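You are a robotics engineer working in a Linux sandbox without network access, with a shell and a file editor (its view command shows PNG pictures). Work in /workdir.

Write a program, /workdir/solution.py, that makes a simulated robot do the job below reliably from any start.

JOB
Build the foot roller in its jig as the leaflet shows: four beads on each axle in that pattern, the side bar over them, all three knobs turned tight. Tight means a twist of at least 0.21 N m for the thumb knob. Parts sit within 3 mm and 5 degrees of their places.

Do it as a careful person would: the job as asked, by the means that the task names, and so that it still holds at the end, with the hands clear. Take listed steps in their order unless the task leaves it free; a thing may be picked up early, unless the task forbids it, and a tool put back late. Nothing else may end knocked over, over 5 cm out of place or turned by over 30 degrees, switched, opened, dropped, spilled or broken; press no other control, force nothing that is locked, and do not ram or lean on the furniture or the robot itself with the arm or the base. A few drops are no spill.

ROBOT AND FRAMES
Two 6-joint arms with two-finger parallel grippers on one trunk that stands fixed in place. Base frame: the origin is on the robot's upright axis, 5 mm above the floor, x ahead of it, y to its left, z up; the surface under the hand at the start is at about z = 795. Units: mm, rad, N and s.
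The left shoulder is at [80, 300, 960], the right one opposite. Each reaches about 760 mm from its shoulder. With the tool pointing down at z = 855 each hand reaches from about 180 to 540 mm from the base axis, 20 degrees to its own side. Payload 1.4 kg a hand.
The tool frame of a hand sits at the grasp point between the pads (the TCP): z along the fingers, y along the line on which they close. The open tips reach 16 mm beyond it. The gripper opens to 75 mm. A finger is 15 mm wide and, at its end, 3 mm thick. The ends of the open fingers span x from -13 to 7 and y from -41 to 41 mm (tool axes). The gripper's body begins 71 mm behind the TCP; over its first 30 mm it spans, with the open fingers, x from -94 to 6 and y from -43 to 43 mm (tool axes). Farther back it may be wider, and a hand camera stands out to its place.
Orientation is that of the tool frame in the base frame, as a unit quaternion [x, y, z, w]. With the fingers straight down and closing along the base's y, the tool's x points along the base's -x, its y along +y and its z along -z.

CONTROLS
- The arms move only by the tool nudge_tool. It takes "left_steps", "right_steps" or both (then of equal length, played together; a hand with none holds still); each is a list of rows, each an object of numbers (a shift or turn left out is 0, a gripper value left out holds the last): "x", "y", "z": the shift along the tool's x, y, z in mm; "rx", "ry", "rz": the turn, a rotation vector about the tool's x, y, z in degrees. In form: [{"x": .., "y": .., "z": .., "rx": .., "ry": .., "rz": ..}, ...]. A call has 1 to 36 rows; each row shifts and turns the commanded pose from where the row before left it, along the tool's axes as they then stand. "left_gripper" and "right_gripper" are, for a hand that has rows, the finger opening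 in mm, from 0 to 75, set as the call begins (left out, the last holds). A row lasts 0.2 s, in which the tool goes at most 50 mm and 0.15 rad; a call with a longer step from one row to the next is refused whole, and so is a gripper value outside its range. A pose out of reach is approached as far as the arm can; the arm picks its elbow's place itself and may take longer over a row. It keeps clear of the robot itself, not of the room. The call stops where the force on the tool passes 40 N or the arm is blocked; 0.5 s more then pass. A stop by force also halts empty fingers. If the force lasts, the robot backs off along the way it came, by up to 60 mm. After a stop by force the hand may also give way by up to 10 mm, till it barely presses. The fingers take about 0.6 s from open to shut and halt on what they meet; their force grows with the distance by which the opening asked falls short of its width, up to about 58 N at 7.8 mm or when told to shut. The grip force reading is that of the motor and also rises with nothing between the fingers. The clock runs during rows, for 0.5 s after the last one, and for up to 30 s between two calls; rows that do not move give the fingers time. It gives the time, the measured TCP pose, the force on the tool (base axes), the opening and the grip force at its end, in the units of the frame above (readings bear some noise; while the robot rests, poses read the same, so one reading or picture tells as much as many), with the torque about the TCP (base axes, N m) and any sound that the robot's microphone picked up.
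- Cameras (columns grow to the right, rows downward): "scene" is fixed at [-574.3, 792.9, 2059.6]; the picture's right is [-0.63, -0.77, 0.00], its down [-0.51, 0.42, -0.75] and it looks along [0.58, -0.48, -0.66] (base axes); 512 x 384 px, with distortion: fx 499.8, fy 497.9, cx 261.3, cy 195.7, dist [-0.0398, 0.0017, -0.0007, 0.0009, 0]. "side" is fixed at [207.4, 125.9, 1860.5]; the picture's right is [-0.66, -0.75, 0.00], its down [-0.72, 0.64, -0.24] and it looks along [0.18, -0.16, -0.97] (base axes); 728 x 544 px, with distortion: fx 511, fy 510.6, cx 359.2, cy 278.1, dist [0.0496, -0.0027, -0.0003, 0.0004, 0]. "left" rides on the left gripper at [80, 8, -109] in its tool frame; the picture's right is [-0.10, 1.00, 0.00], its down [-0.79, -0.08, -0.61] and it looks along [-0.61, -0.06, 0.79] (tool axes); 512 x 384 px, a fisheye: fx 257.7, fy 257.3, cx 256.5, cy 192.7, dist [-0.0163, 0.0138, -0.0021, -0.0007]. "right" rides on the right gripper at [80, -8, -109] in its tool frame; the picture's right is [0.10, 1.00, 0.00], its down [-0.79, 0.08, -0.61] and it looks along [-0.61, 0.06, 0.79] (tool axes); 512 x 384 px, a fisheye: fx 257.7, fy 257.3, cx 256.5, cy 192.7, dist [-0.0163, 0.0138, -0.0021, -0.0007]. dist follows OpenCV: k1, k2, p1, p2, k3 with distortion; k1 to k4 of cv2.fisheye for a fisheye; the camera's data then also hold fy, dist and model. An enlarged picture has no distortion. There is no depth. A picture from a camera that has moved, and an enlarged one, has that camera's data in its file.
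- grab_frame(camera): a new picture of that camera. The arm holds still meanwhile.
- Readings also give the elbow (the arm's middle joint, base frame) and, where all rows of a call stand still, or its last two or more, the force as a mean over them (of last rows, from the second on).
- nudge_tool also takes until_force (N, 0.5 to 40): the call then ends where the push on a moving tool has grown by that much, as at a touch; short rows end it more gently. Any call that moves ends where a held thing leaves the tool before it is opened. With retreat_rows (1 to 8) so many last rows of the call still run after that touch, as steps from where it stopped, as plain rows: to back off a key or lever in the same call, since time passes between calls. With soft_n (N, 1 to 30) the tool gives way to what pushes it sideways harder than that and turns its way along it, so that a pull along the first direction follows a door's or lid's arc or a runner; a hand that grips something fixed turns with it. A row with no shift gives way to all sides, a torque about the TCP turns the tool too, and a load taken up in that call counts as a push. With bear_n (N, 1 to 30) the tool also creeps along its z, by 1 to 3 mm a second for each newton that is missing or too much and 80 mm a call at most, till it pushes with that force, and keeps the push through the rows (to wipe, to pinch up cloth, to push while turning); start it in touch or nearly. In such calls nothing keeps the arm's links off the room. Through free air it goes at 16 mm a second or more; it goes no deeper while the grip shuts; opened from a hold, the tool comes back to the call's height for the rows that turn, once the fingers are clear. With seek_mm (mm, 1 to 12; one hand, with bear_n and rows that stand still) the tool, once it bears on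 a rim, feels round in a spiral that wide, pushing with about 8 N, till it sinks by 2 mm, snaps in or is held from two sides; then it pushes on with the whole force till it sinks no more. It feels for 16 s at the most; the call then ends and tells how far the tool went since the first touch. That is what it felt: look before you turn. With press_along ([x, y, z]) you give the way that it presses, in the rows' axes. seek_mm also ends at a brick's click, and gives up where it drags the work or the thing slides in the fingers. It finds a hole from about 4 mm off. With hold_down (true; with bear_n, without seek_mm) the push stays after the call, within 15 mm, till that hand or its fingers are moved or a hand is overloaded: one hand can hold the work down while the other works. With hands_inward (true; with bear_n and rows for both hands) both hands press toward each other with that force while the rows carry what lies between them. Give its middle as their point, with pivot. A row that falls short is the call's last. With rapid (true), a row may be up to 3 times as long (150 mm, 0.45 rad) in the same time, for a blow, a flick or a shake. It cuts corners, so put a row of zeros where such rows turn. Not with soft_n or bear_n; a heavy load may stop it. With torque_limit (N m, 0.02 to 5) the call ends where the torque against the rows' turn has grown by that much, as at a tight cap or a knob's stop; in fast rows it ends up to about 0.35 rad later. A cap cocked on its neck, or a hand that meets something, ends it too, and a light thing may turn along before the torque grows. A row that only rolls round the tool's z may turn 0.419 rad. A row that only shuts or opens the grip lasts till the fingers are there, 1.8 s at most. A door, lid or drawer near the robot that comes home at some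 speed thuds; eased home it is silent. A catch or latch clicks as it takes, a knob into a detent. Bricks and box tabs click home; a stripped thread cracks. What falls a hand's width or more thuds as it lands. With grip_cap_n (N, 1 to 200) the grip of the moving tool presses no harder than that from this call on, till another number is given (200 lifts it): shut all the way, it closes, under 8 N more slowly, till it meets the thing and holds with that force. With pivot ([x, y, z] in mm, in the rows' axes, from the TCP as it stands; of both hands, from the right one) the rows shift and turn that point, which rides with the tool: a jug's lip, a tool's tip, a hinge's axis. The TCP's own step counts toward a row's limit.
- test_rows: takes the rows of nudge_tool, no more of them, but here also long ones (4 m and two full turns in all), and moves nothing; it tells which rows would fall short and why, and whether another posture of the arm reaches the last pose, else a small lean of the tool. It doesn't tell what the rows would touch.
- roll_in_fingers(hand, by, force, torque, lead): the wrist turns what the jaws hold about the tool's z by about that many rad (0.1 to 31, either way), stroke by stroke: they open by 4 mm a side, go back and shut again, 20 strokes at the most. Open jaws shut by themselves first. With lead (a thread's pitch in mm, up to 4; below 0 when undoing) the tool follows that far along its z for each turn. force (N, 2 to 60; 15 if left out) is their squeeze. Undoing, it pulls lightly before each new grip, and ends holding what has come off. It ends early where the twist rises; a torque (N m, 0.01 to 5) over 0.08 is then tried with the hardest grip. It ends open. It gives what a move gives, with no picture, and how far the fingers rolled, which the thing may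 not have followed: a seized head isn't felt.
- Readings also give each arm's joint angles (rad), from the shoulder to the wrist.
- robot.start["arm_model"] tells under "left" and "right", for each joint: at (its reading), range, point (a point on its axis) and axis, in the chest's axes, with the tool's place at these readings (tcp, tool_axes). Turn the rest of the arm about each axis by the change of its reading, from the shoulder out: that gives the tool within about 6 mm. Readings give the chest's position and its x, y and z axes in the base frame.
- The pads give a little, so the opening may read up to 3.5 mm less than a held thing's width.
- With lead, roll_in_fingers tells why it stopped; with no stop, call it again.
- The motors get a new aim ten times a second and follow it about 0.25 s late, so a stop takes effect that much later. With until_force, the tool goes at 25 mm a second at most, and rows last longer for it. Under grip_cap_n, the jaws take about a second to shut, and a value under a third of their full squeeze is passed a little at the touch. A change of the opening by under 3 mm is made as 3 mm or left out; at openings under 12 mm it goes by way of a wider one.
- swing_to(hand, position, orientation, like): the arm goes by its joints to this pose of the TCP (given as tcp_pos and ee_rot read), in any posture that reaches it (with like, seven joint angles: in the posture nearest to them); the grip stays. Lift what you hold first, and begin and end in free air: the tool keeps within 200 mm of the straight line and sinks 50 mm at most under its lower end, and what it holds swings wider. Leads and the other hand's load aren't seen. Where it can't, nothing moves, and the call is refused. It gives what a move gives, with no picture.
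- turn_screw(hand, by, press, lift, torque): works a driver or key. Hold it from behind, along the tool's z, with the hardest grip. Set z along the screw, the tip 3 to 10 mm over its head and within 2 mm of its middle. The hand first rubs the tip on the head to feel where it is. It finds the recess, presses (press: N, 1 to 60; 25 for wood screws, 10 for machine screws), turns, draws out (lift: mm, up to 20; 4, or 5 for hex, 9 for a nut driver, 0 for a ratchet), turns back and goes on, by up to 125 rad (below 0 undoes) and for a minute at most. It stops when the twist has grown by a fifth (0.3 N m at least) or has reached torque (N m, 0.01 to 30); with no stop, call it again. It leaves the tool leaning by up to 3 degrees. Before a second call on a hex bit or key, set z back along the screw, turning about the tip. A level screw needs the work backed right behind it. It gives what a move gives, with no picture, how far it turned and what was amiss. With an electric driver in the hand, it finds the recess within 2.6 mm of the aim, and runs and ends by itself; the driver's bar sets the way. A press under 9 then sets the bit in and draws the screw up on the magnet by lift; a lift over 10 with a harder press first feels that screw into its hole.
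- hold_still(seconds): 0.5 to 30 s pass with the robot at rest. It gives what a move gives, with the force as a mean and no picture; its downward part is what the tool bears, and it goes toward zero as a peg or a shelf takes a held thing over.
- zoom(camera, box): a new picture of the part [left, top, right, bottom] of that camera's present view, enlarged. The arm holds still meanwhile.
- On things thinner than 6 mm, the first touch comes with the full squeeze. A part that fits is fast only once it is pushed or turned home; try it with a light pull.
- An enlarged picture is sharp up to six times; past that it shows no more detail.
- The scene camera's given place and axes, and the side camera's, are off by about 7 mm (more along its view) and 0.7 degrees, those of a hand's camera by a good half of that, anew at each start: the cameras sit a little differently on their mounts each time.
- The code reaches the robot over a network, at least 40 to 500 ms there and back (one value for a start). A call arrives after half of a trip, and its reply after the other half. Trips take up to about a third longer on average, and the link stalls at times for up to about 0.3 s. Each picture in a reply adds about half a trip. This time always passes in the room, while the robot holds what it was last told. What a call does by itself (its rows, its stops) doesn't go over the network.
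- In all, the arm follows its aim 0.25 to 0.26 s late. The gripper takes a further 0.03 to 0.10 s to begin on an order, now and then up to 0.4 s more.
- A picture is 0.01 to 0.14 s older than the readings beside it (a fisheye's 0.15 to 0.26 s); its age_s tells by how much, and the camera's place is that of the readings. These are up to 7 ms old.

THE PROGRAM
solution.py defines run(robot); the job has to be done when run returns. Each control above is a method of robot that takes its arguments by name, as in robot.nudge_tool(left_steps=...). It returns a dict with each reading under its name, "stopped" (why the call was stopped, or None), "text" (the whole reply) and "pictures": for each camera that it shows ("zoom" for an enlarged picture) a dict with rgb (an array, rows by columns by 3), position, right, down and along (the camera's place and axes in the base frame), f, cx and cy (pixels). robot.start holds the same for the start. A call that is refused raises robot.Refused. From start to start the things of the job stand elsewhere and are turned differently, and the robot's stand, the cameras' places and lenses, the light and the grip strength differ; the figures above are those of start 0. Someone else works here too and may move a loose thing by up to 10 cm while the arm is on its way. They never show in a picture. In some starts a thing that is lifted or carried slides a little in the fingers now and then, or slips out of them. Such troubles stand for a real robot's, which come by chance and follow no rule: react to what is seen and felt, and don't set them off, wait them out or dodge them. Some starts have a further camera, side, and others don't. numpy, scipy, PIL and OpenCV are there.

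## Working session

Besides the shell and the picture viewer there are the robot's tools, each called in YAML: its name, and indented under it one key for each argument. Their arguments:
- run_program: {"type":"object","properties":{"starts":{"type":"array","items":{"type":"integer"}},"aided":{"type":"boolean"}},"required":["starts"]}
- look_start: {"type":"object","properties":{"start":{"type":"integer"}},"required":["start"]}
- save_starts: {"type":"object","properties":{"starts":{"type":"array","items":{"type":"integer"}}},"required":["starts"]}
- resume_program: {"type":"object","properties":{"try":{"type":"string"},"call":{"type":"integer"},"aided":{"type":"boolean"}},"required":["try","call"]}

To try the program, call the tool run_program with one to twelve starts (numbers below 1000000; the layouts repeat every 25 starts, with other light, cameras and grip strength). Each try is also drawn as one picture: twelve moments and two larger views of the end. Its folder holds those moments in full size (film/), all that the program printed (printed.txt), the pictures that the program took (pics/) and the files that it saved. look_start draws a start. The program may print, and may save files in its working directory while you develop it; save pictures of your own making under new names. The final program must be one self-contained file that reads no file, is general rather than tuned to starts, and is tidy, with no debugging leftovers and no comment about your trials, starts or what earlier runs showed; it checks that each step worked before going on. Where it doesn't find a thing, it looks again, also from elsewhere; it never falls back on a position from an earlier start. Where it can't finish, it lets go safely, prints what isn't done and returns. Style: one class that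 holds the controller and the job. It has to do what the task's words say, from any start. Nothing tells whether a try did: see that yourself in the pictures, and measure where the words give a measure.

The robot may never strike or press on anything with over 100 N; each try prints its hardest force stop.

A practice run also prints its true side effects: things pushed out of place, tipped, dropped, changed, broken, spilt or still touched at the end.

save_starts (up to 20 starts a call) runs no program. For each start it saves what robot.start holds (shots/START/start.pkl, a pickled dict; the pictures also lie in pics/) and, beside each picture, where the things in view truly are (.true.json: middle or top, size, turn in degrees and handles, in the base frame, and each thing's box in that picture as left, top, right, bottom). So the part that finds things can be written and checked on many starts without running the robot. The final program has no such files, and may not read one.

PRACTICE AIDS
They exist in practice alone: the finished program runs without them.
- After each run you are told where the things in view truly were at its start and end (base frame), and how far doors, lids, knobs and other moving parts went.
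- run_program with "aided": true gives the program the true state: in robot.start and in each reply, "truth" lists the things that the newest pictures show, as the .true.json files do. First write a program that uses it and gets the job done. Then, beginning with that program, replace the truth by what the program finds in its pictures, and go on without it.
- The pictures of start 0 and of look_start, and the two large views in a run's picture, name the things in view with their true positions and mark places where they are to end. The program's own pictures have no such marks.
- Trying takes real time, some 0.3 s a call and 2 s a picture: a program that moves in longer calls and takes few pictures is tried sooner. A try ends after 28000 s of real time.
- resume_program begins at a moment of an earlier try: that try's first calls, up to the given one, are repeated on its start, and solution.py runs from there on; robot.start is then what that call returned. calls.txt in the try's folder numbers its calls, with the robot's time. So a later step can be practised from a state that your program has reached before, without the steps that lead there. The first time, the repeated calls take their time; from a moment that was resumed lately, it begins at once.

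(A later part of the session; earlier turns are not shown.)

run_program:
  starts: [101,102,103,133,105,131,109,110,112,115,116,119]

```text
start 101: the program ran to its end; ended at 2878 s after 1225 calls; force stops 0; side effects: none; picture: runs/037_start101/film.png
truly, at the start (base frame, mm): grooved roller bead middle [411.0, -191.0, 813.0], turned -89.0 degrees; knobbly roller bead middle [474.0, 114.0, 813.0], turned -156.0 degrees; knobbly roller bead middle [317.0, -299.0, 813.0], turned -48.0 degrees; grooved roller bead middle [554.0, 191.0, 809.0], turned -168.0 degrees; smooth roller bead middle [487.0, 268.0, 813.0], turned -48.0 degrees; grooved roller bead middle [402.0, -338.0, 809.0], turned -41.0 degrees; grooved roller bead middle [410.0, 284.0, 810.0], turned -68.0 degrees; smooth roller bead middle [499.0, -277.0, 813.0], turned 157.0 degrees; grooved roller bead middle [344.0, -204.0, 813.0], turned 35.0 degrees; knobbly roller bead middle [491.0, -189.0, 813.0], turned -89.0 degrees; knobbly roller bead middle [397.0, 118.0, 813.0], turned -176.0 degrees; grooved roller bead middle [339.0, 218.0, 813.0], turned 65.0 degrees; roller side bar middle [370.0, -27.0, 816.0], turned -89.0 degrees; thumb knob middle [256.0, 48.0, 804.0], turned 75.0 degrees; thumb knob middle [278.0, -118.0, 811.0], turned -151.0 degrees; thumb knob middle [304.0, 132.0, 811.0], turned -37.0 degrees
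truly, at the end (base frame, mm): grooved roller bead middle [468.0, -85.0, 829.0], turned -64.0 degrees; knobbly roller bead middle [467.0, 36.0, 881.0], turned -125.0 degrees; knobbly roller bead middle [468.0, -84.0, 881.0], turned -12.0 degrees; grooved roller bead middle [468.0, -84.0, 907.0], turned 133.0 degrees; smooth roller bead middle [468.0, -23.0, 829.0], turned -54.0 degrees; grooved roller bead middle [468.0, -24.0, 881.0], turned 106.0 degrees; grooved roller bead middle [467.0, 36.0, 907.0], turned 146.0 degrees; smooth roller bead middle [469.0, -24.0, 907.0], turned -158.0 degrees; grooved roller bead middle [469.0, -24.0, 855.0], turned 75.0 degrees; knobbly roller bead middle [468.0, -84.0, 855.0], turned -55.0 degrees; knobbly roller bead middle [467.0, 36.0, 855.0], turned 159.0 degrees; grooved roller bead middle [468.0, 36.0, 829.0], turned 51.0 degrees; roller side bar middle [467.0, -24.0, 929.0], turned -89.0 degrees; thumb knob middle [467.0, 36.0, 949.0], turned 13.0 degrees; thumb knob middle [468.0, -24.0, 949.0], turned 160.0 degrees; thumb knob middle [469.0, -84.0, 949.0], turned -97.0 degrees
Looking again, as the knobbly bead left the fingers.
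Looking again, as the side bar left the fingers.
The foot roller is built and its three knobs are tight.

start 102: the program ran to its end; ended at 2093 s after 1008 calls; force stops 0; side effects: none; picture: runs/037_start102/film.png
truly, at the start (base frame, mm): grooved roller bead middle [392.0, -250.0, 826.0], turned 37.0 degrees; knobbly roller bead middle [350.0, 71.0, 826.0], turned -25.0 degrees; knobbly roller bead middle [298.0, -381.0, 825.0], turned -155.0 degrees; grooved roller bead middle [270.0, 32.0, 826.0], turned -131.0 degrees; smooth roller bead middle [284.0, 214.0, 817.0], turned -11.0 degrees; grooved roller bead middle [428.0, -369.0, 826.0], turned 153.0 degrees; grooved roller bead middle [390.0, 244.0, 817.0], turned 1.0 degrees; smooth roller bead middle [531.0, -350.0, 826.0], turned 81.0 degrees; grooved roller bead middle [285.0, -246.0, 825.0], turned 148.0 degrees; knobbly roller bead middle [436.0, 79.0, 826.0], turned -17.0 degrees; knobbly roller bead middle [307.0, -131.0, 826.0], turned 136.0 degrees; grooved roller bead middle [472.0, 194.0, 826.0], turned 98.0 degrees; roller side bar middle [374.0, -101.0, 829.0], turned -84.0 degrees; thumb knob middle [308.0, -34.0, 825.0], turned 82.0 degrees; thumb knob middle [542.0, 92.0, 816.0], turned -87.0 degrees; thumb knob middle [330.0, -305.0, 825.0], turned -134.0 degrees
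truly, at the end (base frame, mm): grooved roller bead middle [477.0, -150.0, 842.0], turned 59.0 degrees; knobbly roller bead middle [465.0, -30.0, 868.0], turned -38.0 degrees; knobbly roller bead middle [465.0, -30.0, 894.0], turned 142.0 degrees; grooved roller bead middle [471.0, -90.0, 894.0], turned -137.0 degrees; smooth roller bead middle [472.0, -90.0, 920.0], turned 0.0 degrees; grooved roller bead middle [471.0, -90.0, 868.0], turned -177.0 degrees; grooved roller bead middle [477.0, -149.0, 920.0], turned -12.0 degrees; smooth roller bead middle [472.0, -90.0, 842.0], turned 155.0 degrees; grooved roller bead middle [466.0, -30.0, 920.0], turned 133.0 degrees; knobbly roller bead middle [477.0, -149.0, 868.0], turned -26.0 degrees; knobbly roller bead middle [476.0, -149.0, 894.0], turned 138.0 degrees; grooved roller bead middle [466.0, -30.0, 842.0], turned 51.0 degrees; roller side bar middle [471.0, -90.0, 943.0], turned -85.0 degrees; thumb knob middle [477.0, -149.0, 962.0], turned 44.0 degrees; thumb knob middle [466.0, -30.0, 962.0], turned -87.0 degrees; thumb knob middle [471.0, -90.0, 962.0], turned -120.0 degrees
The foot roller is built and its three knobs are tight.

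start 103: the program ran to its end; ended at 2168 s after 1014 calls; force stops 0; side effects: none; picture: runs/037_start103/film.png
truly, at the start (base frame, mm): grooved roller bead middle [532.0, -321.0, 813.0], turned 86.0 degrees; knobbly roller bead middle [569.0, -98.0, 809.0], turned -7.0 degrees; knobbly roller bead middle [297.0, -328.0, 813.0], turned 43.0 degrees; grooved roller bead middle [337.0, 130.0, 813.0], turned 175.0 degrees; smooth roller bead middle [408.0, 271.0, 804.0], turned -112.0 degrees; grooved roller bead middle [451.0, -348.0, 813.0], turned 57.0 degrees; grooved roller bead middle [271.0, 180.0, 810.0], turned 111.0 degrees; smooth roller bead middle [363.0, -421.0, 804.0], turned 40.0 degrees; grooved roller bead middle [337.0, -223.0, 813.0], turned -90.0 degrees; knobbly roller bead middle [560.0, -223.0, 811.0], turned 150.0 degrees; knobbly roller bead middle [272.0, 36.0, 811.0], turned 60.0 degrees; grooved roller bead middle [320.0, 250.0, 811.0], turned -180.0 degrees; roller side bar middle [378.0, -58.0, 816.0], turned -90.0 degrees; thumb knob middle [546.0, 49.0, 812.0], turned -102.0 degrees; thumb knob middle [265.0, 104.0, 803.0], turned 9.0 degrees; thumb knob middle [405.0, -191.0, 812.0], turned 178.0 degrees
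truly, at the end (base frame, mm): grooved roller bead middle [477.0, -57.0, 881.0], turned -146.0 degrees; knobbly roller bead middle [476.0, 3.0, 881.0], turned 26.0 degrees; knobbly roller bead middle [477.0, 3.0, 855.0], turned 151.0 degrees; grooved roller bead middle [477.0, 3.0, 829.0], turned 164.0 degrees; smooth roller bead middle [476.0, -57.0, 907.0], turned -125.0 degrees; grooved roller bead middle [476.0, -57.0, 855.0], turned 133.0 degrees; grooved roller bead middle [476.0, 3.0, 907.0], turned 4.0 degrees; smooth roller bead middle [476.0, -57.0, 829.0], turned 67.0 degrees; grooved roller bead middle [477.0, -116.0, 829.0], turned -88.0 degrees; knobbly roller bead middle [477.0, -117.0, 855.0], turned -175.0 degrees; knobbly roller bead middle [476.0, -117.0, 881.0], turned -65.0 degrees; grooved roller bead middle [476.0, -117.0, 907.0], turned 54.0 degrees; roller side bar middle [476.0, -56.0, 930.0], turned -90.0 degrees; thumb knob middle [477.0, 3.0, 949.0], turned -138.0 degrees; thumb knob middle [476.0, -117.0, 949.0], turned 5.0 degrees; thumb knob middle [476.0, -57.0, 949.0], turned 163.0 degrees
The foot roller is built and its three knobs are tight.

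start 133: the program ran to its end; ended at 2416 s after 1108 calls; force stops 0; side effects: none; picture: runs/037_start133/film.png
truly, at the start (base frame, mm): grooved roller bead middle [235.0, -99.0, 811.0], turned 42.0 degrees; knobbly roller bead middle [495.0, 165.0, 813.0], turned 92.0 degrees; knobbly roller bead middle [225.0, -243.0, 809.0], turned 49.0 degrees; grooved roller bead middle [258.0, 167.0, 813.0], turned -172.0 degrees; smooth roller bead middle [417.0, 241.0, 813.0], turned -48.0 degrees; grooved roller bead middle [328.0, -328.0, 809.0], turned 148.0 degrees; grooved roller bead middle [271.0, 293.0, 811.0], turned -79.0 degrees; smooth roller bead middle [424.0, -326.0, 809.0], turned 42.0 degrees; grooved roller bead middle [305.0, -183.0, 813.0], turned 100.0 degrees; knobbly roller bead middle [525.0, -242.0, 809.0], turned -86.0 degrees; knobbly roller bead middle [375.0, 151.0, 813.0], turned -90.0 degrees; grooved roller bead middle [349.0, 248.0, 813.0], turned 1.0 degrees; roller side bar middle [338.0, -14.0, 816.0], turned -90.0 degrees; thumb knob middle [501.0, 78.0, 812.0], turned 67.0 degrees; thumb knob middle [409.0, -142.0, 812.0], turned -170.0 degrees; thumb knob middle [224.0, -174.0, 806.0], turned -91.0 degrees
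truly, at the end (base frame, mm): grooved roller bead middle [436.0, 48.0, 907.0], turned 180.0 degrees; knobbly roller bead middle [436.0, -73.0, 881.0], turned 51.0 degrees; knobbly roller bead middle [436.0, 48.0, 881.0], turned 154.0 degrees; grooved roller bead middle [436.0, -12.0, 855.0], turned -174.0 degrees; smooth roller bead middle [436.0, -12.0, 829.0], turned -105.0 degrees; grooved roller bead middle [435.0, -12.0, 881.0], turned -62.0 degrees; grooved roller bead middle [437.0, -72.0, 907.0], turned 144.0 degrees; smooth roller bead middle [435.0, -13.0, 907.0], turned 134.0 degrees; grooved roller bead middle [436.0, -73.0, 829.0], turned 90.0 degrees; knobbly roller bead middle [436.0, -72.0, 855.0], turned -45.0 degrees; knobbly roller bead middle [436.0, 47.0, 855.0], turned -102.0 degrees; grooved roller bead middle [436.0, 47.0, 829.0], turned -25.0 degrees; roller side bar middle [435.0, -13.0, 930.0], turned -90.0 degrees; thumb knob middle [436.0, 47.0, 949.0], turned -85.0 degrees; thumb knob middle [436.0, -13.0, 949.0], turned 118.0 degrees; thumb knob middle [436.0, -73.0, 949.0], turned 98.0 degrees
The foot roller is built and its three knobs are tight.

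start 105: the program ran to its end; ended at 2467 s after 1075 calls; force stops 0; side effects: none; picture: runs/037_start105/film.png
truly, at the start (base frame, mm): grooved roller bead middle [492.0, -212.0, 813.0], turned -90.0 degrees; knobbly roller bead middle [637.0, 105.0, 810.0], turned -80.0 degrees; knobbly roller bead middle [358.0, -333.0, 813.0], turned 84.0 degrees; grooved roller bead middle [413.0, 118.0, 813.0], turned -90.0 degrees; smooth roller bead middle [569.0, 220.0, 813.0], turned 172.0 degrees; grooved roller bead middle [486.0, -393.0, 804.0], turned 105.0 degrees; grooved roller bead middle [538.0, 301.0, 804.0], turned 153.0 degrees; smooth roller bead middle [572.0, -288.0, 813.0], turned -90.0 degrees; grooved roller bead middle [350.0, -227.0, 811.0], turned -73.0 degrees; knobbly roller bead middle [367.0, -115.0, 813.0], turned 108.0 degrees; knobbly roller bead middle [537.0, 119.0, 813.0], turned -150.0 degrees; grooved roller bead middle [355.0, 258.0, 809.0], turned 85.0 degrees; roller side bar middle [455.0, -47.0, 816.0], turned -90.0 degrees; thumb knob middle [347.0, -7.0, 802.0], turned -2.0 degrees; thumb knob middle [347.0, 106.0, 804.0], turned 67.0 degrees; thumb knob middle [495.0, -270.0, 811.0], turned -89.0 degrees
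truly, at the end (base frame, mm): grooved roller bead middle [552.0, -47.0, 881.0], turned -94.0 degrees; knobbly roller bead middle [554.0, 13.0, 881.0], turned -128.0 degrees; knobbly roller bead middle [552.0, -107.0, 855.0], turned 128.0 degrees; grooved roller bead middle [552.0, -107.0, 829.0], turned -89.0 degrees; smooth roller bead middle [552.0, -47.0, 907.0], turned 161.0 degrees; grooved roller bead middle [553.0, -47.0, 855.0], turned 112.0 degrees; grooved roller bead middle [553.0, 13.0, 829.0], turned 112.0 degrees; smooth roller bead middle [553.0, -47.0, 829.0], turned -79.0 degrees; grooved roller bead middle [553.0, -107.0, 907.0], turned -9.0 degrees; knobbly roller bead middle [553.0, -107.0, 881.0], turned 119.0 degrees; knobbly roller bead middle [554.0, 13.0, 855.0], turned 180.0 degrees; grooved roller bead middle [554.0, 13.0, 907.0], turned 58.0 degrees; roller side bar middle [552.0, -47.0, 929.0], turned -91.0 degrees; thumb knob middle [552.0, -107.0, 949.0], turned 9.0 degrees; thumb knob middle [554.0, 13.0, 949.0], turned 78.0 degrees; thumb knob middle [553.0, -47.0, 949.0], turned -55.0 degrees
The foot roller is built and its three knobs are tight.

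start 131: the program ran to its end; ended at 2156 s after 983 calls; force stops 0; side effects: none; picture: runs/037_start131/film.png
truly, at the start (base frame, mm): grooved roller bead middle [356.0, -307.0, 826.0], turned 160.0 degrees; knobbly roller bead middle [558.0, -151.0, 822.0], turned 142.0 degrees; knobbly roller bead middle [397.0, -383.0, 826.0], turned -3.0 degrees; grooved roller bead middle [562.0, 138.0, 823.0], turned -14.0 degrees; smooth roller bead middle [271.0, 202.0, 822.0], turned 82.0 degrees; grooved roller bead middle [355.0, -484.0, 817.0], turned -80.0 degrees; grooved roller bead middle [251.0, 127.0, 817.0], turned -92.0 degrees; smooth roller bead middle [264.0, -412.0, 823.0], turned 176.0 degrees; grooved roller bead middle [554.0, -288.0, 822.0], turned -86.0 degrees; knobbly roller bead middle [603.0, -373.0, 817.0], turned 135.0 degrees; knobbly roller bead middle [543.0, -17.0, 826.0], turned -28.0 degrees; grooved roller bead middle [455.0, 250.0, 817.0], turned 86.0 degrees; roller side bar middle [371.0, -107.0, 829.0], turned -92.0 degrees; thumb knob middle [313.0, 1.0, 824.0], turned -135.0 degrees; thumb knob middle [422.0, 75.0, 824.0], turned -114.0 degrees; thumb knob middle [368.0, 27.0, 824.0], turned -18.0 degrees
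truly, at the end (base frame, mm): grooved roller bead middle [466.0, -170.0, 842.0], turned -159.0 degrees; knobbly roller bead middle [467.0, -169.0, 894.0], turned 147.0 degrees; knobbly roller bead middle [467.0, -169.0, 868.0], turned 52.0 degrees; grooved roller bead middle [472.0, -49.0, 842.0], turned -61.0 degrees; smooth roller bead middle [469.0, -109.0, 920.0], turned -26.0 degrees; grooved roller bead middle [470.0, -110.0, 894.0], turned -10.0 degrees; grooved roller bead middle [467.0, -169.0, 920.0], turned 172.0 degrees; smooth roller bead middle [469.0, -110.0, 842.0], turned -68.0 degrees; grooved roller bead middle [469.0, -110.0, 868.0], turned -77.0 degrees; knobbly roller bead middle [472.0, -50.0, 868.0], turned -156.0 degrees; knobbly roller bead middle [472.0, -49.0, 894.0], turned 30.0 degrees; grooved roller bead middle [473.0, -49.0, 920.0], turned 40.0 degrees; roller side bar middle [468.0, -110.0, 942.0], turned -93.0 degrees; thumb knob middle [472.0, -50.0, 962.0], turned 179.0 degrees; thumb knob middle [469.0, -110.0, 962.0], turned -143.0 degrees; thumb knob middle [466.0, -169.0, 962.0], turned -51.0 degrees
The foot roller is built and its three knobs are tight.

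start 109: the program ran to its end; ended at 2253 s after 979 calls; force stops 0; side effects: none; picture: runs/037_start109/film.png
truly, at the start (base frame, mm): grooved roller bead middle [421.0, -221.0, 824.0], turned -95.0 degrees; knobbly roller bead middle [564.0, 103.0, 824.0], turned 47.0 degrees; knobbly roller bead middle [334.0, -288.0, 824.0], turned -95.0 degrees; grooved roller bead middle [317.0, -143.0, 824.0], turned -112.0 degrees; smooth roller bead middle [552.0, 210.0, 824.0], turned 175.0 degrees; grooved roller bead middle [303.0, -361.0, 820.0], turned 45.0 degrees; grooved roller bead middle [418.0, 194.0, 824.0], turned -96.0 degrees; smooth roller bead middle [494.0, -303.0, 824.0], turned -95.0 degrees; grooved roller bead middle [295.0, -221.0, 824.0], turned -102.0 degrees; knobbly roller bead middle [588.0, -11.0, 821.0], turned 156.0 degrees; knobbly roller bead middle [450.0, 108.0, 824.0], turned -95.0 degrees; grooved roller bead middle [304.0, 179.0, 820.0], turned 153.0 degrees; roller side bar middle [397.0, -53.0, 827.0], turned -95.0 degrees; thumb knob middle [363.0, 128.0, 823.0], turned 31.0 degrees; thumb knob middle [292.0, 71.0, 815.0], turned 111.0 degrees; thumb knob middle [328.0, -37.0, 823.0], turned 48.0 degrees
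truly, at the end (base frame, mm): grooved roller bead middle [495.0, -61.0, 866.0], turned -51.0 degrees; knobbly roller bead middle [500.0, -1.0, 866.0], turned 26.0 degrees; knobbly roller bead middle [489.0, -121.0, 866.0], turned -61.0 degrees; grooved roller bead middle [489.0, -120.0, 840.0], turned -124.0 degrees; smooth roller bead middle [494.0, -61.0, 918.0], turned 118.0 degrees; grooved roller bead middle [489.0, -121.0, 918.0], turned -172.0 degrees; grooved roller bead middle [500.0, -1.0, 840.0], turned -123.0 degrees; smooth roller bead middle [495.0, -61.0, 840.0], turned -27.0 degrees; grooved roller bead middle [495.0, -61.0, 892.0], turned -94.0 degrees; knobbly roller bead middle [501.0, -1.0, 892.0], turned 137.0 degrees; knobbly roller bead middle [489.0, -121.0, 892.0], turned -104.0 degrees; grooved roller bead middle [500.0, -1.0, 918.0], turned 67.0 degrees; roller side bar middle [494.0, -61.0, 941.0], turned -96.0 degrees; thumb knob middle [489.0, -121.0, 960.0], turned -27.0 degrees; thumb knob middle [501.0, -1.0, 960.0], turned -17.0 degrees; thumb knob middle [495.0, -61.0, 960.0], turned 13.0 degrees
The foot roller is built and its three knobs are tight.

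start 110: the program ran to its end; ended at 1284 s after 771 calls; force stops 0; side effects: fr cheek is still touched; picture: runs/037_start110/film.png
truly, at the start (base frame, mm): grooved roller bead middle [456.0, -154.0, 830.0], turned -91.0 degrees; knobbly roller bead middle [604.0, 271.0, 827.0], turned -166.0 degrees; knobbly roller bead middle [388.0, -249.0, 830.0], turned -33.0 degrees; grooved roller bead middle [317.0, 178.0, 828.0], turned -47.0 degrees; smooth roller bead middle [506.0, 297.0, 830.0], turned -73.0 degrees; grooved roller bead middle [484.0, -238.0, 830.0], turned -139.0 degrees; grooved roller bead middle [399.0, 229.0, 830.0], turned 17.0 degrees; smooth roller bead middle [372.0, -358.0, 821.0], turned 66.0 degrees; grooved roller bead middle [386.0, -144.0, 830.0], turned -67.0 degrees; knobbly roller bead middle [565.0, -164.0, 830.0], turned -10.0 degrees; knobbly roller bead middle [459.0, 176.0, 830.0], turned -91.0 degrees; grooved roller bead middle [349.0, 347.0, 821.0], turned 38.0 degrees; roller side bar middle [420.0, 12.0, 833.0], turned -91.0 degrees; thumb knob middle [335.0, -21.0, 828.0], turned 142.0 degrees; thumb knob middle [536.0, 174.0, 828.0], turned -29.0 degrees; thumb knob middle [325.0, -135.0, 828.0], turned -93.0 degrees
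truly, at the end (base frame, mm): grooved roller bead middle [517.0, -49.0, 846.0], turned -55.0 degrees; knobbly roller bead middle [518.0, 71.0, 898.0], turned 154.0 degrees; knobbly roller bead middle [517.0, -49.0, 898.0], turned 4.0 degrees; grooved roller bead middle [517.0, 71.0, 924.0], turned -94.0 degrees; smooth roller bead middle [518.0, 11.0, 846.0], turned -43.0 degrees; grooved roller bead middle [517.0, 11.0, 872.0], turned -142.0 degrees; grooved roller bead middle [518.0, 70.0, 846.0], turned -10.0 degrees; smooth roller bead middle [517.0, 11.0, 924.0], turned 126.0 degrees; grooved roller bead middle [518.0, 11.0, 898.0], turned -43.0 degrees; knobbly roller bead middle [517.0, -50.0, 872.0], turned 19.0 degrees; knobbly roller bead middle [517.0, 71.0, 872.0], turned -102.0 degrees; grooved roller bead middle [517.0, -49.0, 924.0], turned -42.0 degrees; roller side bar middle [429.0, 11.0, 884.0], turned -89.0 degrees; thumb knob middle [335.0, -21.0, 828.0], turned 142.0 degrees; thumb knob middle [536.0, 174.0, 828.0], turned -29.0 degrees; thumb knob middle [325.0, -135.0, 828.0], turned -93.0 degrees
Looking again, as the side bar doesn't go on its axle.
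Stopping, as the left arm is stopped on its way. Not yet built in: side bar, thumb knob, thumb knob, thumb knob.

start 112: the program ran to its end; ended at 2160 s after 1108 calls; force stops 0; side effects: none; picture: runs/037_start112/film.png
truly, at the start (base frame, mm): grooved roller bead middle [444.0, -184.0, 816.0], turned -62.0 degrees; knobbly roller bead middle [636.0, 151.0, 816.0], turned -114.0 degrees; knobbly roller bead middle [475.0, -375.0, 807.0], turned 4.0 degrees; grooved roller bead middle [619.0, 248.0, 816.0], turned 168.0 degrees; smooth roller bead middle [523.0, 417.0, 807.0], turned -18.0 degrees; grooved roller bead middle [469.0, -281.0, 816.0], turned -6.0 degrees; grooved roller bead middle [531.0, 342.0, 807.0], turned -140.0 degrees; smooth roller bead middle [331.0, -213.0, 812.0], turned -137.0 degrees; grooved roller bead middle [381.0, -106.0, 816.0], turned -75.0 degrees; knobbly roller bead middle [630.0, -148.0, 814.0], turned 22.0 degrees; knobbly roller bead middle [505.0, 174.0, 816.0], turned -93.0 degrees; grooved roller bead middle [460.0, 325.0, 813.0], turned 104.0 degrees; roller side bar middle [457.0, 12.0, 819.0], turned -93.0 degrees; thumb knob middle [363.0, 43.0, 815.0], turned 32.0 degrees; thumb knob middle [398.0, 155.0, 815.0], turned 52.0 degrees; thumb knob middle [548.0, -171.0, 815.0], turned 64.0 degrees
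truly, at the end (base frame, mm): grooved roller bead middle [556.0, 7.0, 858.0], turned -26.0 degrees; knobbly roller bead middle [552.0, -53.0, 884.0], turned -122.0 degrees; knobbly roller bead middle [552.0, -53.0, 858.0], turned 61.0 degrees; grooved roller bead middle [561.0, 66.0, 832.0], turned 118.0 degrees; smooth roller bead middle [556.0, 7.0, 832.0], turned -47.0 degrees; grooved roller bead middle [556.0, 7.0, 884.0], turned 13.0 degrees; grooved roller bead middle [552.0, -52.0, 910.0], turned -165.0 degrees; smooth roller bead middle [555.0, 7.0, 910.0], turned -17.0 degrees; grooved roller bead middle [552.0, -53.0, 832.0], turned -55.0 degrees; knobbly roller bead middle [561.0, 67.0, 884.0], turned 41.0 degrees; knobbly roller bead middle [561.0, 67.0, 858.0], turned -123.0 degrees; grooved roller bead middle [561.0, 67.0, 910.0], turned -30.0 degrees; roller side bar middle [556.0, 6.0, 933.0], turned -94.0 degrees; thumb knob middle [552.0, -53.0, 952.0], turned 0.0 degrees; thumb knob middle [560.0, 67.0, 952.0], turned 54.0 degrees; thumb knob middle [556.0, 7.0, 952.0], turned 74.0 degrees
The foot roller is built and its three knobs are tight.

start 115: the program ran to its end; ended at 2303 s after 1098 calls; force stops 0; side effects: none; picture: runs/037_start115/film.png
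truly, at the start (base frame, mm): grooved roller bead middle [233.0, -229.0, 809.0], turned 55.0 degrees; knobbly roller bead middle [510.0, 72.0, 813.0], turned 171.0 degrees; knobbly roller bead middle [392.0, -381.0, 809.0], turned 1.0 degrees; grooved roller bead middle [325.0, 93.0, 813.0], turned 20.0 degrees; smooth roller bead middle [432.0, 145.0, 813.0], turned 138.0 degrees; grooved roller bead middle [308.0, -355.0, 813.0], turned 47.0 degrees; grooved roller bead middle [458.0, 221.0, 813.0], turned -74.0 degrees; smooth roller bead middle [474.0, -345.0, 813.0], turned 121.0 degrees; grooved roller bead middle [239.0, -49.0, 809.0], turned -117.0 degrees; knobbly roller bead middle [534.0, -244.0, 809.0], turned 43.0 degrees; knobbly roller bead middle [535.0, 152.0, 810.0], turned -95.0 degrees; grooved roller bead middle [319.0, 245.0, 809.0], turned 146.0 degrees; roller side bar middle [349.0, -68.0, 816.0], turned -91.0 degrees; thumb knob middle [245.0, 92.0, 802.0], turned 71.0 degrees; thumb knob middle [369.0, -220.0, 811.0], turned 36.0 degrees; thumb knob middle [240.0, -134.0, 802.0], turned -18.0 degrees
truly, at the end (base frame, mm): grooved roller bead middle [449.0, -9.0, 907.0], turned 143.0 degrees; knobbly roller bead middle [449.0, -9.0, 855.0], turned -170.0 degrees; knobbly roller bead middle [446.0, -128.0, 881.0], turned 133.0 degrees; grooved roller bead middle [449.0, -9.0, 829.0], turned 13.0 degrees; smooth roller bead middle [447.0, -68.0, 829.0], turned 124.0 degrees; grooved roller bead middle [447.0, -69.0, 855.0], turned 122.0 degrees; grooved roller bead middle [446.0, -129.0, 829.0], turned -101.0 degrees; smooth roller bead middle [448.0, -69.0, 907.0], turned 66.0 degrees; grooved roller bead middle [446.0, -129.0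, 907.0], turned 120.0 degrees; knobbly roller bead middle [446.0, -129.0, 855.0], turned 81.0 degrees; knobbly roller bead middle [449.0, -8.0, 881.0], turned -136.0 degrees; grooved roller bead middle [447.0, -69.0, 881.0], turned 65.0 degrees; roller side bar middle [446.0, -69.0, 929.0], turned -91.0 degrees; thumb knob middle [445.0, -129.0, 949.0], turned 77.0 degrees; thumb knob middle [447.0, -69.0, 949.0], turned 23.0 degrees; thumb knob middle [449.0, -9.0, 949.0], turned -59.0 degrees
Looking again, as the grooved bead isn't where it was seen.
The foot roller is built and its three knobs are tight.

start 116: the program ran to its end; ended at 2166 s after 1065 calls; force stops 0; side effects: none; picture: runs/037_start116/film.png
truly, at the start (base frame, mm): grooved roller bead middle [583.0, -416.0, 811.0], turned 113.0 degrees; knobbly roller bead middle [601.0, 58.0, 814.0], turned 12.0 degrees; knobbly roller bead middle [338.0, -391.0, 814.0], turned 41.0 degrees; grooved roller bead middle [343.0, -1.0, 814.0], turned 12.0 degrees; smooth roller bead middle [519.0, 238.0, 805.0], turned -135.0 degrees; grooved roller bead middle [504.0, -410.0, 814.0], turned -98.0 degrees; grooved roller bead middle [397.0, 174.0, 810.0], turned -123.0 degrees; smooth roller bead middle [379.0, -472.0, 805.0], turned 70.0 degrees; grooved roller bead middle [589.0, -324.0, 812.0], turned -16.0 degrees; knobbly roller bead middle [445.0, -314.0, 814.0], turned -173.0 degrees; knobbly roller bead middle [584.0, -13.0, 814.0], turned -38.0 degrees; grooved roller bead middle [426.0, 102.0, 814.0], turned -101.0 degrees; roller side bar middle [424.0, -146.0, 817.0], turned -95.0 degrees; thumb knob middle [361.0, -95.0, 813.0], turned -103.0 degrees; thumb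 knob middle [331.0, -193.0, 813.0], turned 108.0 degrees; thumb knob middle [603.0, -242.0, 804.0], turned -57.0 degrees
truly, at the end (base frame, mm): grooved roller bead middle [516.0, -214.0, 908.0], turned 158.0 degrees; knobbly roller bead middle [528.0, -94.0, 856.0], turned -20.0 degrees; knobbly roller bead middle [516.0, -213.0, 882.0], turned 98.0 degrees; grooved roller bead middle [528.0, -94.0, 830.0], turned 8.0 degrees; smooth roller bead middle [521.0, -154.0, 908.0], turned -144.0 degrees; grooved roller bead middle [515.0, -214.0, 830.0], turned -33.0 degrees; grooved roller bead middle [527.0, -94.0, 908.0], turned 114.0 degrees; smooth roller bead middle [522.0, -154.0, 830.0], turned 117.0 degrees; grooved roller bead middle [522.0, -154.0, 882.0], turned 5.0 degrees; knobbly roller bead middle [516.0, -214.0, 856.0], turned -132.0 degrees; knobbly roller bead middle [527.0, -94.0, 882.0], turned -27.0 degrees; grooved roller bead middle [521.0, -154.0, 856.0], turned -142.0 degrees; roller side bar middle [521.0, -154.0, 931.0], turned -96.0 degrees; thumb knob middle [516.0, -214.0, 950.0], turned -127.0 degrees; thumb knob middle [522.0, -154.0, 950.0], turned 92.0 degrees; thumb knob middle [528.0, -94.0, 950.0], turned 179.0 degrees
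The foot roller is built and its three knobs are tight.

start 119: the program ran to its end; ended at 2643 s after 1140 calls; force stops 0; side effects: none; picture: runs/037_start119/film.png
truly, at the start (base frame, mm): grooved roller bead middle [417.0, -336.0, 817.0], turned 144.0 degrees; knobbly roller bead middle [511.0, 6.0, 817.0], turned -92.0 degrees; knobbly roller bead middle [300.0, -418.0, 817.0], turned -92.0 degrees; grooved roller bead middle [287.0, -17.0, 817.0], turned -158.0 degrees; smooth roller bead middle [493.0, 78.0, 817.0], turned 85.0 degrees; grooved roller bead middle [398.0, -498.0, 808.0], turned 160.0 degrees; grooved roller bead middle [346.0, 136.0, 817.0], turned -133.0 degrees; smooth roller bead middle [295.0, -530.0, 808.0], turned -173.0 degrees; grooved roller bead middle [255.0, -284.0, 817.0], turned -110.0 degrees; knobbly roller bead middle [525.0, -375.0, 814.0], turned 98.0 degrees; knobbly roller bead middle [419.0, 6.0, 817.0], turned -96.0 degrees; grooved roller bead middle [478.0, 153.0, 813.0], turned -178.0 degrees; roller side bar middle [363.0, -153.0, 820.0], turned -96.0 degrees; thumb knob middle [299.0, -80.0, 816.0], turned -96.0 degrees; thumb knob middle [291.0, -145.0, 816.0], turned -96.0 degrees; thumb knob middle [332.0, -294.0, 816.0], turned -67.0 degrees
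truly, at the end (base frame, mm): grooved roller bead middle [453.0, -223.0, 833.0], turned 170.0 degrees; knobbly roller bead middle [468.0, -104.0, 885.0], turned -116.0 degrees; knobbly roller bead middle [453.0, -223.0, 885.0], turned -21.0 degrees; grooved roller bead middle [461.0, -164.0, 859.0], turned -142.0 degrees; smooth roller bead middle [461.0, -163.0, 833.0], turned 60.0 degrees; grooved roller bead middle [452.0, -223.0, 911.0], turned -128.0 degrees; grooved roller bead middle [468.0, -104.0, 833.0], turned -160.0 degrees; smooth roller bead middle [461.0, -163.0, 911.0], turned -90.0 degrees; grooved roller bead middle [460.0, -163.0, 885.0], turned -130.0 degrees; knobbly roller bead middle [453.0, -223.0, 859.0], turned 140.0 degrees; knobbly roller bead middle [467.0, -104.0, 859.0], turned -114.0 degrees; grooved roller bead middle [468.0, -104.0, 911.0], turned 56.0 degrees; roller side bar middle [460.0, -163.0, 934.0], turned -97.0 degrees; thumb knob middle [453.0, -223.0, 953.0], turned -134.0 degrees; thumb knob middle [468.0, -104.0, 953.0], turned -128.0 degrees; thumb knob middle [460.0, -163.0, 953.0], turned -65.0 degrees
Looking again, as the fingers missed the grooved bead.
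The foot roller is built and its three knobs are tight.
```

```bash
cd /workdir; ls runs | tail -15; grep -n "TEXT\|STOP\|PRINT" runs/037*/log.txt | cut -c1-400 | head -60
```

```text
036_start122
036_start124
036_start148
037_start101
037_start102
037_start103
037_start105
037_start109
037_start110
037_start112
037_start115
037_start116
037_start119
037_start131
037_start133
runs/037_start101/log.txt:134:[356 778] STOP stopped in row 7 (left hand): the held thing left the tool; the commanded pose is now the measured one
runs/037_start101/log.txt:135:[356 778] TEXT stopped in row 7 (left hand): the held thing left the tool; the commanded pose is now the measured one
runs/037_start101/log.txt:137:[357 779] PRINT Looking again, as the knobbly bead left the fingers.
runs/037_start101/log.txt:205:[607 1351] STOP stopped in row 8 (left hand): the held thing left the tool; the commanded pose is now the measured one
runs/037_start101/log.txt:206:[607 1351] TEXT stopped in row 8 (left hand): the held thing left the tool; the commanded pose is now the measured one
runs/037_start101/log.txt:208:[608 1352] PRINT Looking again, as the side bar left the fingers.
runs/037_start101/log.txt:402:[1225 2877] PRINT The foot roller is built and its three knobs are tight.
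runs/037_start102/log.txt:396:[1008 2093] PRINT The foot roller is built and its three knobs are tight.
runs/037_start103/log.txt:396:[1014 2168] PRINT The foot roller is built and its three knobs are tight.
runs/037_start105/log.txt:396:[1075 2467] PRINT The foot roller is built and its three knobs are tight.
runs/037_start109/log.txt:365:[979 2252] PRINT The foot roller is built and its three knobs are tight.
runs/037_start110/log.txt:273:[763 1276] PRINT Looking again, as the side bar doesn't go on its axle.
runs/037_start110/log.txt:275:[764 1281] TEXT left hand out of reach, approached as far as the arm can: row 13 (row 13: the arm would meet the other arm; short by 10.0 mm and 0.0 rad)
runs/037_start110/log.txt:276:[765 1282] TEXT left hand out of reach, approached as far as the arm can: row 1 (row 1: the arm would meet the other arm; short by 16.0 mm and 0.052 rad)
runs/037_start110/log.txt:277:[765 1282] PRINT Stopping, as the left arm is stopped on its way. Not yet built in: side bar, thumb knob, thumb knob, thumb knob.
runs/037_start110/log.txt:279:[766 1283] TEXT left hand out of reach, approached as far as the arm can: row 1 (row 1: the arm would meet the other arm; short by 16.0 mm and 0.052 rad)
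runs/037_start110/log.txt:280:[767 1284] TEXT left hand out of reach, approached as far as the arm can: row 1 (row 1: the arm would meet the other arm; short by 17.0 mm and 0.052 rad)
runs/037_start112/log.txt:392:[1108 2160] PRINT The foot roller is built and its three knobs are tight.
runs/037_start115/log.txt:104:[293 561] PRINT Looking again, as the grooved bead isn't where it was seen.
runs/037_start115/log.txt:381:[1098 2303] PRINT The foot roller is built and its three knobs are tight.
runs/037_start116/log.txt:414:[1065 2166] PRINT The foot roller is built and its three knobs are tight.
runs/037_start119/log.txt:103:[280 628] PRINT Looking again, as the fingers missed the grooved bead.
runs/037_start119/log.txt:407:[1140 2643] PRINT The foot roller is built and its three knobs are tight.
runs/037_start131/log.txt:374:[983 2156] PRINT The foot roller is built and its three knobs are tight.
runs/037_start133/log.txt:133:[348 686] TEXT left hand out of reach, approached as far as the arm can: row 7 (row 7: the arm would meet the robot's body; short by 6.0 mm and 0.0 rad)
runs/037_start133/log.txt:401:[1108 2416] PRINT The foot roller is built and its three knobs are tight.
```

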